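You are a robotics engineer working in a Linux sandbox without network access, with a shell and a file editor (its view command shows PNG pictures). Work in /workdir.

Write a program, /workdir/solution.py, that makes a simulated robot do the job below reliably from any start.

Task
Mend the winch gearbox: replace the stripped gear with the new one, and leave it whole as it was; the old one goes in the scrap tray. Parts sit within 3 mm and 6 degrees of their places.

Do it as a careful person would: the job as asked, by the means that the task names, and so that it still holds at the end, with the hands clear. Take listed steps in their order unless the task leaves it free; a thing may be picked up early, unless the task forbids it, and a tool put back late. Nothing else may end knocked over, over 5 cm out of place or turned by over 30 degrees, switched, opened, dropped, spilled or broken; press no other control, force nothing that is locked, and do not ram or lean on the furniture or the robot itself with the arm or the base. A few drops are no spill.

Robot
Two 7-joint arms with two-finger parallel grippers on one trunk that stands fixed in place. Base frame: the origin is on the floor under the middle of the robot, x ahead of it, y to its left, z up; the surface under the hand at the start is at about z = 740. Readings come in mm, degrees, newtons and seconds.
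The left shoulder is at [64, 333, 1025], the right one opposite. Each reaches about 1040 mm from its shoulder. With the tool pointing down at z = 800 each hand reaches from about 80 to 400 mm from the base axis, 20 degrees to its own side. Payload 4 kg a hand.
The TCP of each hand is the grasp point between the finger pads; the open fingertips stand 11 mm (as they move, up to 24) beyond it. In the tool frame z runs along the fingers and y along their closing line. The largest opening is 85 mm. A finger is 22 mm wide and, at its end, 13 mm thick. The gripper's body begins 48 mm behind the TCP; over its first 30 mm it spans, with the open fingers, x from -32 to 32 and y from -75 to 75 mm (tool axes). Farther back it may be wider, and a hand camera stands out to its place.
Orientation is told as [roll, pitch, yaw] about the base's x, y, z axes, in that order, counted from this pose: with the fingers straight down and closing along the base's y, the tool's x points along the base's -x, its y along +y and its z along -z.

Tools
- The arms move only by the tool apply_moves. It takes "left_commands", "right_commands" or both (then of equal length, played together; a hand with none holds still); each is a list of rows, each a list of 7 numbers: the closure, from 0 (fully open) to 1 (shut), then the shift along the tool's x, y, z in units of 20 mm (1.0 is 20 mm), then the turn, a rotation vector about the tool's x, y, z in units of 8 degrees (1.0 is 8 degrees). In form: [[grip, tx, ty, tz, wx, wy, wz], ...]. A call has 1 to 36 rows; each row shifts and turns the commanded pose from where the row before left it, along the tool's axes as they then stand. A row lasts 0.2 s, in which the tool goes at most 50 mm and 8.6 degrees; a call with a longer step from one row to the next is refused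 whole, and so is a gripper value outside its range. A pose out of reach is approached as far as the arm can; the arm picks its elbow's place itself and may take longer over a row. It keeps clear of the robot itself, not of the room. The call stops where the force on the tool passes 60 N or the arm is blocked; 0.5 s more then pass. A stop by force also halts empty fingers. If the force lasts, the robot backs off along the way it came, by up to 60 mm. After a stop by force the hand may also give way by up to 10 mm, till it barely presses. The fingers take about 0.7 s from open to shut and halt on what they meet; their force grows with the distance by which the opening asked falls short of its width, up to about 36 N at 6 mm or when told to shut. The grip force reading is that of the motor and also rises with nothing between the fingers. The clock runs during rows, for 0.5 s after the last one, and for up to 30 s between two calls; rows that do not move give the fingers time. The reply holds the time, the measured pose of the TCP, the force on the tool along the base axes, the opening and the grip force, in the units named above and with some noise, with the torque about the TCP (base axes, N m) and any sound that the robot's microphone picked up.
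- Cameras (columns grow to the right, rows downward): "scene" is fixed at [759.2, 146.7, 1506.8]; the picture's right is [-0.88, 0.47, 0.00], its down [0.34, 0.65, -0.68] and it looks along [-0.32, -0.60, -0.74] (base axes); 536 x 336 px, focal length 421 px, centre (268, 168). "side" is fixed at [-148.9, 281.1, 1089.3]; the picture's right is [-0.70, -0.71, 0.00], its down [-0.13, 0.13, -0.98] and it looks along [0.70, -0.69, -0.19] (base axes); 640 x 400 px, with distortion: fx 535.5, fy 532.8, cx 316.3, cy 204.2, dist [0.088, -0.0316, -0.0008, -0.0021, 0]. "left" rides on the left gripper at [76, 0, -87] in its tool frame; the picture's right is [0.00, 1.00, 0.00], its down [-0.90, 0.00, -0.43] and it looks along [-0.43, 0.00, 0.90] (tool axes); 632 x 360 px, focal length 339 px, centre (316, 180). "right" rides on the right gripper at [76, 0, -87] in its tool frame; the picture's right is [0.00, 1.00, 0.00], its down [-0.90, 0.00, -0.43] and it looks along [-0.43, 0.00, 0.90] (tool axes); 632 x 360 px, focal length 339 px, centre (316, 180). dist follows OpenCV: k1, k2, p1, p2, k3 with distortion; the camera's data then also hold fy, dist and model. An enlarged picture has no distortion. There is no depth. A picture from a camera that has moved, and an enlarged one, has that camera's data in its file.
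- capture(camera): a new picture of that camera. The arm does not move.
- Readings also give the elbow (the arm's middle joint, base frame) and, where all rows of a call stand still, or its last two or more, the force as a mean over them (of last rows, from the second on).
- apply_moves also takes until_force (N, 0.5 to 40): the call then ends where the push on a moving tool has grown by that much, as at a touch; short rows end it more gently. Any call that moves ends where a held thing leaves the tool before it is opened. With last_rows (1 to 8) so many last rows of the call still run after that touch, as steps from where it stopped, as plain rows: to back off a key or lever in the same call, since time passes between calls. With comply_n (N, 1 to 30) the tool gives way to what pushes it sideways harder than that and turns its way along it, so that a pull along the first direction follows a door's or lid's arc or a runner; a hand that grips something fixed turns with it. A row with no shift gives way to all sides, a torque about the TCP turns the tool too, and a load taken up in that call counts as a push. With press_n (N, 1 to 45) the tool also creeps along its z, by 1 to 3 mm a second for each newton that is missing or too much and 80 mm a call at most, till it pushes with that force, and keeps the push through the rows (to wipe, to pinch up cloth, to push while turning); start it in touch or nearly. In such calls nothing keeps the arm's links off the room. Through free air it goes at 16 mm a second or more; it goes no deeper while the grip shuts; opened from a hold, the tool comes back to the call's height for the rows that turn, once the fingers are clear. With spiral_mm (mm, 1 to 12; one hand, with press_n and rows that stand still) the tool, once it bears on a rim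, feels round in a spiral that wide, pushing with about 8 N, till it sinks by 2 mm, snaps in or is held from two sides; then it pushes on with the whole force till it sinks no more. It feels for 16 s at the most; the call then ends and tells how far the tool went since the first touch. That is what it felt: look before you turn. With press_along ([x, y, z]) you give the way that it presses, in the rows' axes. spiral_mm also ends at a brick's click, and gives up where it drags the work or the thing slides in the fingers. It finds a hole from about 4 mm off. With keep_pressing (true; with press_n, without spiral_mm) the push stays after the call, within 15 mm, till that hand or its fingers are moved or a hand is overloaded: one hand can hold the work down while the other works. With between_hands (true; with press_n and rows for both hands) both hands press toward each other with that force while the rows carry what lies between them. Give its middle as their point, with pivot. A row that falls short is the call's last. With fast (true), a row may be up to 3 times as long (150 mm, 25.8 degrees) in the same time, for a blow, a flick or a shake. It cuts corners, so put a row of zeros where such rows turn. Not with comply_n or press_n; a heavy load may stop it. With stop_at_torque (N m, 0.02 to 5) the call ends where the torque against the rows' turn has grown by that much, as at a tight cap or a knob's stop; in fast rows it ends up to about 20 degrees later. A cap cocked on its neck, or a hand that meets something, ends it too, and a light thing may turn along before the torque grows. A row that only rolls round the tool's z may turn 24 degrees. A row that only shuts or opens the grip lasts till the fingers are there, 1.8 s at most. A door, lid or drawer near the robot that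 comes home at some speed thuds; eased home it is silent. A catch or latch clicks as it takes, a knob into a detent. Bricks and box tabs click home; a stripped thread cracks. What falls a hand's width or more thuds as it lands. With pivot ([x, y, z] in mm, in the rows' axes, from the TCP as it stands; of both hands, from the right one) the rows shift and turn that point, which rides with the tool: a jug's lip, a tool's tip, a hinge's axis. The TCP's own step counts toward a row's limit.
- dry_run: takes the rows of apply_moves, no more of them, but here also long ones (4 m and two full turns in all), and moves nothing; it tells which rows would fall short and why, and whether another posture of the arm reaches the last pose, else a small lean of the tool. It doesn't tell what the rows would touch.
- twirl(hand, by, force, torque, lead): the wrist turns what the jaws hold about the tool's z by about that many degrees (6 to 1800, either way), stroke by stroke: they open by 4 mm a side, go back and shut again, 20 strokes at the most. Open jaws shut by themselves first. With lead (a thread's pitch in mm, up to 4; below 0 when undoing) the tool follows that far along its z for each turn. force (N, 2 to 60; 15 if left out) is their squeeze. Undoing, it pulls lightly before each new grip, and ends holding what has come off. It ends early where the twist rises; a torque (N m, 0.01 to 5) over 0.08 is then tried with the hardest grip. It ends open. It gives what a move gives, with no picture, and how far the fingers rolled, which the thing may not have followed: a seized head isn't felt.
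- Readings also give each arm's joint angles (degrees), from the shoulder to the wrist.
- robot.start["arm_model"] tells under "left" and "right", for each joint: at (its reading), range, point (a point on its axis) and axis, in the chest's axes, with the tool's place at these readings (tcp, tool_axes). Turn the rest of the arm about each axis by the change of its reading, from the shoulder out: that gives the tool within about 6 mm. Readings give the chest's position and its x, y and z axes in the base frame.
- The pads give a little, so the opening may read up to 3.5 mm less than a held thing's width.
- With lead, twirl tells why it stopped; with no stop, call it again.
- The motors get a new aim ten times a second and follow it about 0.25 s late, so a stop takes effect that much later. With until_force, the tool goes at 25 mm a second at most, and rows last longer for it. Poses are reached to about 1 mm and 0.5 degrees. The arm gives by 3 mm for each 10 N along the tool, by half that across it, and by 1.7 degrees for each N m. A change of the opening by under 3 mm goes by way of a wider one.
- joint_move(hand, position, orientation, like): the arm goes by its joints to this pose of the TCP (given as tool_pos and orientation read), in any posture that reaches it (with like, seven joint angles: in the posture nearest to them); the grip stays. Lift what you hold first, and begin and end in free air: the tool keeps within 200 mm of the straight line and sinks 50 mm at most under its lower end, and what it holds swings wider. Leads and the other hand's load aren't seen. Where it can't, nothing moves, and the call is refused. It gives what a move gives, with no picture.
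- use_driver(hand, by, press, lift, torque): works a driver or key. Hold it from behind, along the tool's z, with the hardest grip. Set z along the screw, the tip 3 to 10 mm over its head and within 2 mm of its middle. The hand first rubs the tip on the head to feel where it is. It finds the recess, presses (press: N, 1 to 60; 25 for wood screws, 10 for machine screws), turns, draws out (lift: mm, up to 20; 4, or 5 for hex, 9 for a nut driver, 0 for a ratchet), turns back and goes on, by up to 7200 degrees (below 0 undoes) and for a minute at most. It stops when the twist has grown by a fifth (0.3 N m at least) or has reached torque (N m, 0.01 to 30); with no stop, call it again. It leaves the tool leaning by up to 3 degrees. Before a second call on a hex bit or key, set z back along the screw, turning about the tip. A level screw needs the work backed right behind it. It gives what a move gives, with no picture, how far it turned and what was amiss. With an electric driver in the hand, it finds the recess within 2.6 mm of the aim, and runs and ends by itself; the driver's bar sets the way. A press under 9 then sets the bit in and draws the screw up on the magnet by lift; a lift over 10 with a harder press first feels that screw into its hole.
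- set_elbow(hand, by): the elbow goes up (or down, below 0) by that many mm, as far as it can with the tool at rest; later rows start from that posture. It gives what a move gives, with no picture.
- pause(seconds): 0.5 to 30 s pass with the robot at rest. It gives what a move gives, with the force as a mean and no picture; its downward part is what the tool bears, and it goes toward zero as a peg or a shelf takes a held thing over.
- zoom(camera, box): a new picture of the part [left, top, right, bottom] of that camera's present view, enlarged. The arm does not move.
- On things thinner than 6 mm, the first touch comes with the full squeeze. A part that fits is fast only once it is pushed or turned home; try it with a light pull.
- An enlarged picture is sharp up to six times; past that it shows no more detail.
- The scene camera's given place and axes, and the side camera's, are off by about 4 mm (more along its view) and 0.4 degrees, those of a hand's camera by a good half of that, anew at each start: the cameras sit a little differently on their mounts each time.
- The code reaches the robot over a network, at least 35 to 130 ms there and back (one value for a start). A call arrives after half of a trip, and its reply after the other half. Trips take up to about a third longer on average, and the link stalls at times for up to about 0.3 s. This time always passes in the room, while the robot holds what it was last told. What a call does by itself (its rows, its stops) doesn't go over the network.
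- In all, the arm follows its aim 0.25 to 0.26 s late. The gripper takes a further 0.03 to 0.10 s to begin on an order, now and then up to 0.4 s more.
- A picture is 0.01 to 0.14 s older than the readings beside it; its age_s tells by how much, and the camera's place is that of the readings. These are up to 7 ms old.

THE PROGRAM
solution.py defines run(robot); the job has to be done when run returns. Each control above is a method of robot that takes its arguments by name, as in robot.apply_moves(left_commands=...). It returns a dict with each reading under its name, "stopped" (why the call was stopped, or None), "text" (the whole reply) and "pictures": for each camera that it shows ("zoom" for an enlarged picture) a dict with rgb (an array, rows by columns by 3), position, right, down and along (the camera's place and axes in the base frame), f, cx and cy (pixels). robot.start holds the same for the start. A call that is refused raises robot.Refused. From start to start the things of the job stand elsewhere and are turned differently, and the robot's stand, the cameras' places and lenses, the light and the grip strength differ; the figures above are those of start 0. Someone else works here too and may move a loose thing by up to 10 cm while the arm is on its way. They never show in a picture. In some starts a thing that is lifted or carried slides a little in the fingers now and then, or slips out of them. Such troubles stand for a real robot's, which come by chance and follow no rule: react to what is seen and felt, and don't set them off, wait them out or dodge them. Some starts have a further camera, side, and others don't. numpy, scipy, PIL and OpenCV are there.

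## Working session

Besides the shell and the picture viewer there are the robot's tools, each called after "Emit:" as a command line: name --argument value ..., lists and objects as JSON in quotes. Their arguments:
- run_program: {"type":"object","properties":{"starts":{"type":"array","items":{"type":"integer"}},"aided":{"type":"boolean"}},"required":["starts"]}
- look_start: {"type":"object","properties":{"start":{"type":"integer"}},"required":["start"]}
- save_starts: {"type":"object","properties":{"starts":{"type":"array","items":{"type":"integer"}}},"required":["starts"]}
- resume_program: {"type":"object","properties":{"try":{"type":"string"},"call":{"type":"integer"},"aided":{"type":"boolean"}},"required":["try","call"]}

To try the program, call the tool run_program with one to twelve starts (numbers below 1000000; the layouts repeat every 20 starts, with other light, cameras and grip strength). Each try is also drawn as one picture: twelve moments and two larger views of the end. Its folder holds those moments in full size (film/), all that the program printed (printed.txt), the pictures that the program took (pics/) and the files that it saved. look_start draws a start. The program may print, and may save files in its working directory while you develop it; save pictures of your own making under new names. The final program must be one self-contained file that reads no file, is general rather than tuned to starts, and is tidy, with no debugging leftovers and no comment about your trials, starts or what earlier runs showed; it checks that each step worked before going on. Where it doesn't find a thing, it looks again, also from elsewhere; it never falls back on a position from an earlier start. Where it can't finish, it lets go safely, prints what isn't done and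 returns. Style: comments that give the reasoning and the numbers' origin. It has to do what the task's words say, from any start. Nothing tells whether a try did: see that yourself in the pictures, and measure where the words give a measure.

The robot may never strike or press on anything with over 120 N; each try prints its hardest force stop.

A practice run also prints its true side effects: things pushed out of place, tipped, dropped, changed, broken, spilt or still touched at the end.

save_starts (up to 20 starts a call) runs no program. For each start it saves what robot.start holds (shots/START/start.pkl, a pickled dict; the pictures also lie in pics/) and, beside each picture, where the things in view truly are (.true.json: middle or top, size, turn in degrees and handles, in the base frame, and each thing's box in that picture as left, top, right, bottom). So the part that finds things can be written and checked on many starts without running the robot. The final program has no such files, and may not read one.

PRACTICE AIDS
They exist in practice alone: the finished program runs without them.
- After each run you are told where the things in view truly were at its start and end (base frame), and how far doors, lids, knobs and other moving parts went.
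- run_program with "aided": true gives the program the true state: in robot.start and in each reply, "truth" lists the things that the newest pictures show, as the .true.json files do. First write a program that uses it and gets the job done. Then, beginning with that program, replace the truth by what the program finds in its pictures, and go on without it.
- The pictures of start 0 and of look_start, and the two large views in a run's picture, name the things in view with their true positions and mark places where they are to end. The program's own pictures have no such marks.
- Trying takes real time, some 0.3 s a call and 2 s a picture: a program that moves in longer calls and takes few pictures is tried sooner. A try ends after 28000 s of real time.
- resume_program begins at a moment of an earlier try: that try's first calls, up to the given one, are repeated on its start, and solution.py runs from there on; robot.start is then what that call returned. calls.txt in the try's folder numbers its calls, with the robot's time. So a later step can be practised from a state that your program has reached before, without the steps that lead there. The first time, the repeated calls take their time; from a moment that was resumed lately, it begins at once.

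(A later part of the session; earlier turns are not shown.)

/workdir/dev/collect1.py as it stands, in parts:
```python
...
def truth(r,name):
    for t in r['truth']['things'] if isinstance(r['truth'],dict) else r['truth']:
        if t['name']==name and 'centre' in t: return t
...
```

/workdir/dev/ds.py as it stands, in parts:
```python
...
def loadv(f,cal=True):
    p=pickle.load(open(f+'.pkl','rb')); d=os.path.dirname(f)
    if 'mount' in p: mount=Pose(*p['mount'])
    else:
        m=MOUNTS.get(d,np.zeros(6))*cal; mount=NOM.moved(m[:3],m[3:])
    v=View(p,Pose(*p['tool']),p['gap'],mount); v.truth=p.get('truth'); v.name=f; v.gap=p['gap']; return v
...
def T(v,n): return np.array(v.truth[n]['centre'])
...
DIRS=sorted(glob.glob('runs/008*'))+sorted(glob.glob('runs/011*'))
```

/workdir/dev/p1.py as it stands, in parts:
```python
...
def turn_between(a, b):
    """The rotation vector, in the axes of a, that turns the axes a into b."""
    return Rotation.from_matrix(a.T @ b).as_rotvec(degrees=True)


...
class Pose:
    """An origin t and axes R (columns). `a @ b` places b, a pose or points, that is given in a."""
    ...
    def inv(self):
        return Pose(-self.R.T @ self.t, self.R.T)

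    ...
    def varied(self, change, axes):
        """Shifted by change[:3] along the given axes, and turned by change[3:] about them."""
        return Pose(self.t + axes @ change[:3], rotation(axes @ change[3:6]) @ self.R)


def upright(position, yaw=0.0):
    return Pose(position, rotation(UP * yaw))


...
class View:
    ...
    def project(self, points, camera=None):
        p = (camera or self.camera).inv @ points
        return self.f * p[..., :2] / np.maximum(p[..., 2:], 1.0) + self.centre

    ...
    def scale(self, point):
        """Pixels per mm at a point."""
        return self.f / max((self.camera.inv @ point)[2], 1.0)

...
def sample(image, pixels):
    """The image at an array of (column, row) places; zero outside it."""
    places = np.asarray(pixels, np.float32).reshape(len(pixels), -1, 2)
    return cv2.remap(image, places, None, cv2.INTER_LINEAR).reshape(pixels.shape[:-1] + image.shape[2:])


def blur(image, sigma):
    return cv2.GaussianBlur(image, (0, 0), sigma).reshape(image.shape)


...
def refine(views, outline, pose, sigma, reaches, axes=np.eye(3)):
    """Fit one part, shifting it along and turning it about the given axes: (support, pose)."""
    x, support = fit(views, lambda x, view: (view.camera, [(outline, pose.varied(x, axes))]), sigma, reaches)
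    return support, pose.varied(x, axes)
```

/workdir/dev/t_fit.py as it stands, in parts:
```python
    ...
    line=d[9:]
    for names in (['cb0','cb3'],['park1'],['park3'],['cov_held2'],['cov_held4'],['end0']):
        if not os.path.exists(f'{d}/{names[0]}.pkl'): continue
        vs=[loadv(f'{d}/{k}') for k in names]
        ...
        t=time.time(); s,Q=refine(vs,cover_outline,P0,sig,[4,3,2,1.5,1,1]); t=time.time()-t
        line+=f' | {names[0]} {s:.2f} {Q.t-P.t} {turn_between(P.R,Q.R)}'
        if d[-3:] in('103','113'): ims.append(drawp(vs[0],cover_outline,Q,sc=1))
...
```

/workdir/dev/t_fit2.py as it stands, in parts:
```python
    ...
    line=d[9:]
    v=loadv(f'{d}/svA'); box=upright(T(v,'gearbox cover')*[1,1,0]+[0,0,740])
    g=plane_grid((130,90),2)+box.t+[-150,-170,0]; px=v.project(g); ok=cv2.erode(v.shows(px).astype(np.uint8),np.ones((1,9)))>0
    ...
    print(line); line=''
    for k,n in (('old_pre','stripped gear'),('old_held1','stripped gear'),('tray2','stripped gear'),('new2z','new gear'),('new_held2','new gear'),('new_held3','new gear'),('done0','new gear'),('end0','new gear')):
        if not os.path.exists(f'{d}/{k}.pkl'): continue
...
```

View /tmp/m1.png

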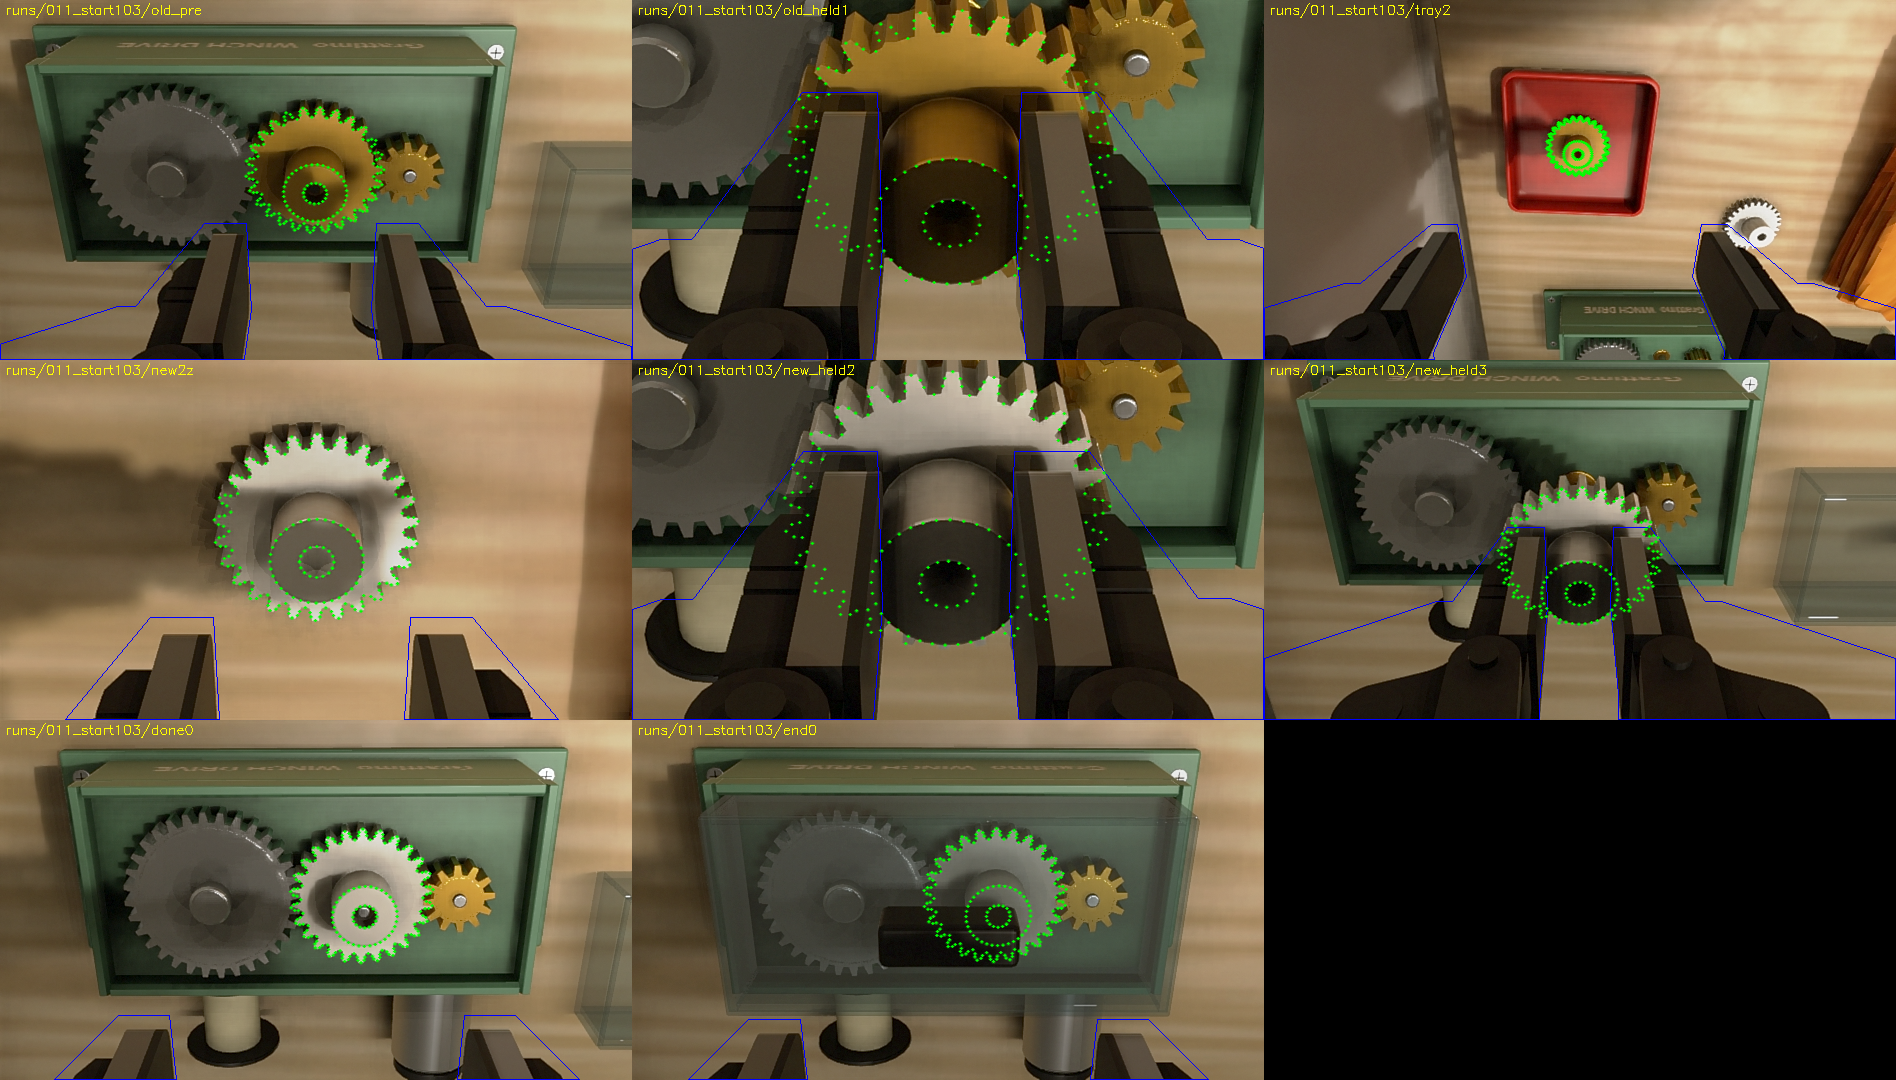

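```bash
cd /workdir && cat > dev/t_search.py <<'EOF'
from ds import *
np.set_printoptions(precision=1,suppress=True,linewidth=220)
def edge_directions(view):
    dy,dx=np.gradient(blur(np.log(view.rgb+12),1.0),axis=(0,1))
    doubled=((dx+1j*dy)**2).mean(2)
    doubled*=view.clear/(np.abs(doubled)+0.02**2)
    return np.dstack([doubled.real,doubled.imag]).astype(np.float32)
def search(views,outline,starts,sigma,axes=np.eye(3),count=1000,keep=30):
    random=np.random.default_rng(0)
    fields=[edge_directions(v) for v in views]
    outlines=[outline(starts[0].inv@v.camera.t) for v in views]
    middle=outlines[0][:,0].mean(0)
    t,R=np.array([p@middle for p in starts]),np.array([p.R for p in starts])
    for shrink in 0.7**np.arange(8):
        parents=np.arange(count)%len(t)
        change=random.normal(size=(count,6))*sigma*shrink*(np.arange(count)>=len(t))[:,None]
        t=t[parents]+change[:,:3]@axes.T
        R=Rotation.from_rotvec(change[:,3:]@axes.T,degrees=True).as_matrix()@R[parents]
        score=0
        for v,f,o in zip(views,fields,outlines):
            points=t[:,None]+(o[:,0]-middle)@R.transpose(0,2,1)
            pixels=v.project(points)
            along=(v.project(points+0.1*o[:,1]@R.transpose(0,2,1))-pixels)@[1,1j]
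            spread=max(0.7,0.4*shrink*max(sigma[:3])*v.scale(t[0]))
            score=score-((sample(blur(f,spread),pixels)@[1,1j])*(along.conj()/along)).real.mean(1)
        best=np.argsort(-score)[:keep]; t,R=t[best],R[best]
    return max((refine(views,outline,Pose(t[k]-R[k]@middle,R[k]),sigma,[1.5,1,.7,.5],axes) for k in (0,keep//2)),key=lambda r:r[0])
if __name__=='__main__':
  rng=np.random.default_rng(0)
  def cover_truth(v): t=v.truth['gearbox cover']; return upright(np.array(t['centre'])-[0,0,22],t['yaw']+90)
  for d in DIRS[3:]:
    line=d[9:]
    for names in (['cb0','cb3'],['park1'],['cov_held4'],['end0'],['new_held3']):
        if not os.path.exists(f'{d}/{names[0]}.pkl'): continue
        vs=[loadv(f'{d}/{k}') for k in names]
        gear='new' in names[0]
        P=upright(T(vs[0],'new gear')-[0,0,11]) if gear else cover_truth(vs[0])
        held='held' in names[0]
        sig=np.array([2,.5,3,.5,3,7 if gear else 1] if held else [3,3,3,3,3,3])
        P0=P.varied(rng.normal(0,1,6)*sig*.7,np.eye(3))
        t=time.time(); s,Q=search(vs,gear_outline if gear else cover_outline,[P0],sig); t=time.time()-t
        line+=f' | {names[0]} {s:.2f} {Q.t-P.t} {turn_between(P.R,Q.R)}'
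    print(line)
  print(t)
EOF
OMP_NUM_THREADS=1 python dev/t_search.py
```

```text
start102 | cb0 0.66 [-0.1 -0.2 -0. ] [0.1 0.  0.1] | park1 0.86 [ 0.1 -0.  -0.1] [ 0.1  0.1 -0.3] | cov_held4 0.83 [-0.3  0.3 -0.2] [ 0.2 -0.  -0.2] | end0 0.73 [0.3 2.  0.2] [ 3.3  0.2 -0.2] | new_held3 0.89 [-0.2 -0.  -0.6] [0.1 0.5 1.7]
start103 | cb0 0.64 [ 0.2 -0.  -0.2] [-0.1  0.1 -0. ] | park1 0.86 [-0.2  0.5  0. ] [-0.   0.2 -0. ] | cov_held4 0.78 [-0.3  0.6  0. ] [-1.2  0.7 -0.3] | end0 0.66 [-0.1  0.1  0.2] [-0.2  0.5 -0. ] | new_held3 0.89 [-0.3 -0.2 -0.7] [-0.1  0.3 -1.5]
start104 | cb0 0.65 [ 0.1 -0.  -0.2] [ 0.1 -0.1  0.1] | park1 0.88 [ 0.2  0.4 -0.1] [-0.   0.1 -0.2] | cov_held4 0.74 [ 0.2 -0.1  0.1] [ 0.4 -0.1 -0.1] | end0 0.73 [-0.1 -0.2  0.1] [-0.  -0.  -0.1] | new_held3 0.89 [ 0.1  0.2 -0.2] [0.3 0.6 5.7]
start105 | cb0 0.63 [-0.2 -0.6  0.2] [ 0.1 -0.1 -0. ] | park1 0.87 [-0.7 -0.  -0.2] [-0.   0.1 -0.1] | cov_held4 0.70 [-0.9 -0.5 -0.4] [ 0.4 -0.8  0.1] | end0 0.62 [-0.3 -0.5  0.3] [-0.1  0.7 -0.2] | new_held3 0.81 [-0.2  0.  -0.7] [0.2 1.8 1.7]
start106 | cb0 0.63 [-0.1 -0.5 -0.3] [ 0. -0.  0.] | park1 0.85 [ 0.3  0.  -0.1] [-0.1  0.1 -0. ] | cov_held4 0.75 [-0.3 -0.1 -0.3] [1.1 0.1 0.5] | end0 0.73 [-0.1 -0.5 -0.1] [-0.1 -0.   0.3] | new_held3 0.73 [ 0.5 -0.7 -0.2] [-0.4 -0.2 -4. ]
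start107 | cb0 0.62 [ 0.4 -0.5 -0.4] [ 0. -0. -0.]
start108 | cb0 0.65 [ 0.2  0.  -0.1] [ 0.  -0.1 -0. ] | park1 0.85 [ 0.1 -0.1 -0.1] [-0.1  0.1 -0.1] | cov_held4 0.73 [ 0.5  0.2 -0.6] [-0.6 -0.4 -0.2] | end0 0.75 [ 0.3 -0.1 -0.4] [-0.2 -0.  -0.1] | new_held3 0.89 [-0.1  0.6 -0.5] [-0.1  1.4  0.6]
start109 | cb0 0.66 [ 0.1 -0.4  0. ] [-0.1  0.2 -0.1] | park1 0.86 [-0.4 -0.6  0. ] [-0.1  0.3  0.1] | cov_held4 0.55 [-0.7  0.2 -1.8] [0.  2.9 0.9] | end0 0.74 [ 0.2 -0.6 -0. ] [-0.3  0.1  0.1] | new_held3 0.87 [0.2 0.7 0.1] [-0.5  0.7 12.6]
start110 | cb0 0.59 [ 0.3 -0.3 -0. ] [-0.  -0.1 -0. ] | park1 0.88 [ 0.5  0.1 -0.1] [-0.  -0.  -0.1] | cov_held4 0.82 [0.  0.3 0. ] [ 0.4 -0.5  0.2] | end0 0.43 [-10.2  -0.2  -2. ] [ 3.2 -7.2  1.3] | new_held3 0.83 [-0.2 -0.1 -0.6] [-1.2  0.3 -6.6]
start111 | cb0 0.68 [ 0.2 -0.2 -0.1] [0. 0. 0.]
start112 | cb0 0.63 [ 0.5 -0.1 -0.2] [-0.1  0.2 -0.1] | park1 0.87 [ 0.   0.3 -0.1] [-0.2  0.3 -0. ]
start113 | cb0 0.64 [ 0.2 -0.4 -0. ] [0.1 0.1 0. ] | park1 0.85 [ 0.1 -0.5  0.1] [ 0.1  0.2 -0. ] | cov_held4 0.71 [0.3 0.2 0.3] [1.  0.  0.3] | end0 0.74 [ 0.1 -0.4 -0.1] [0.  0.1 0. ] | new_held3 0.85 [ 0.4  0.  -0.5] [-0.1  0.6  5.6]
0.6703712940216064
```

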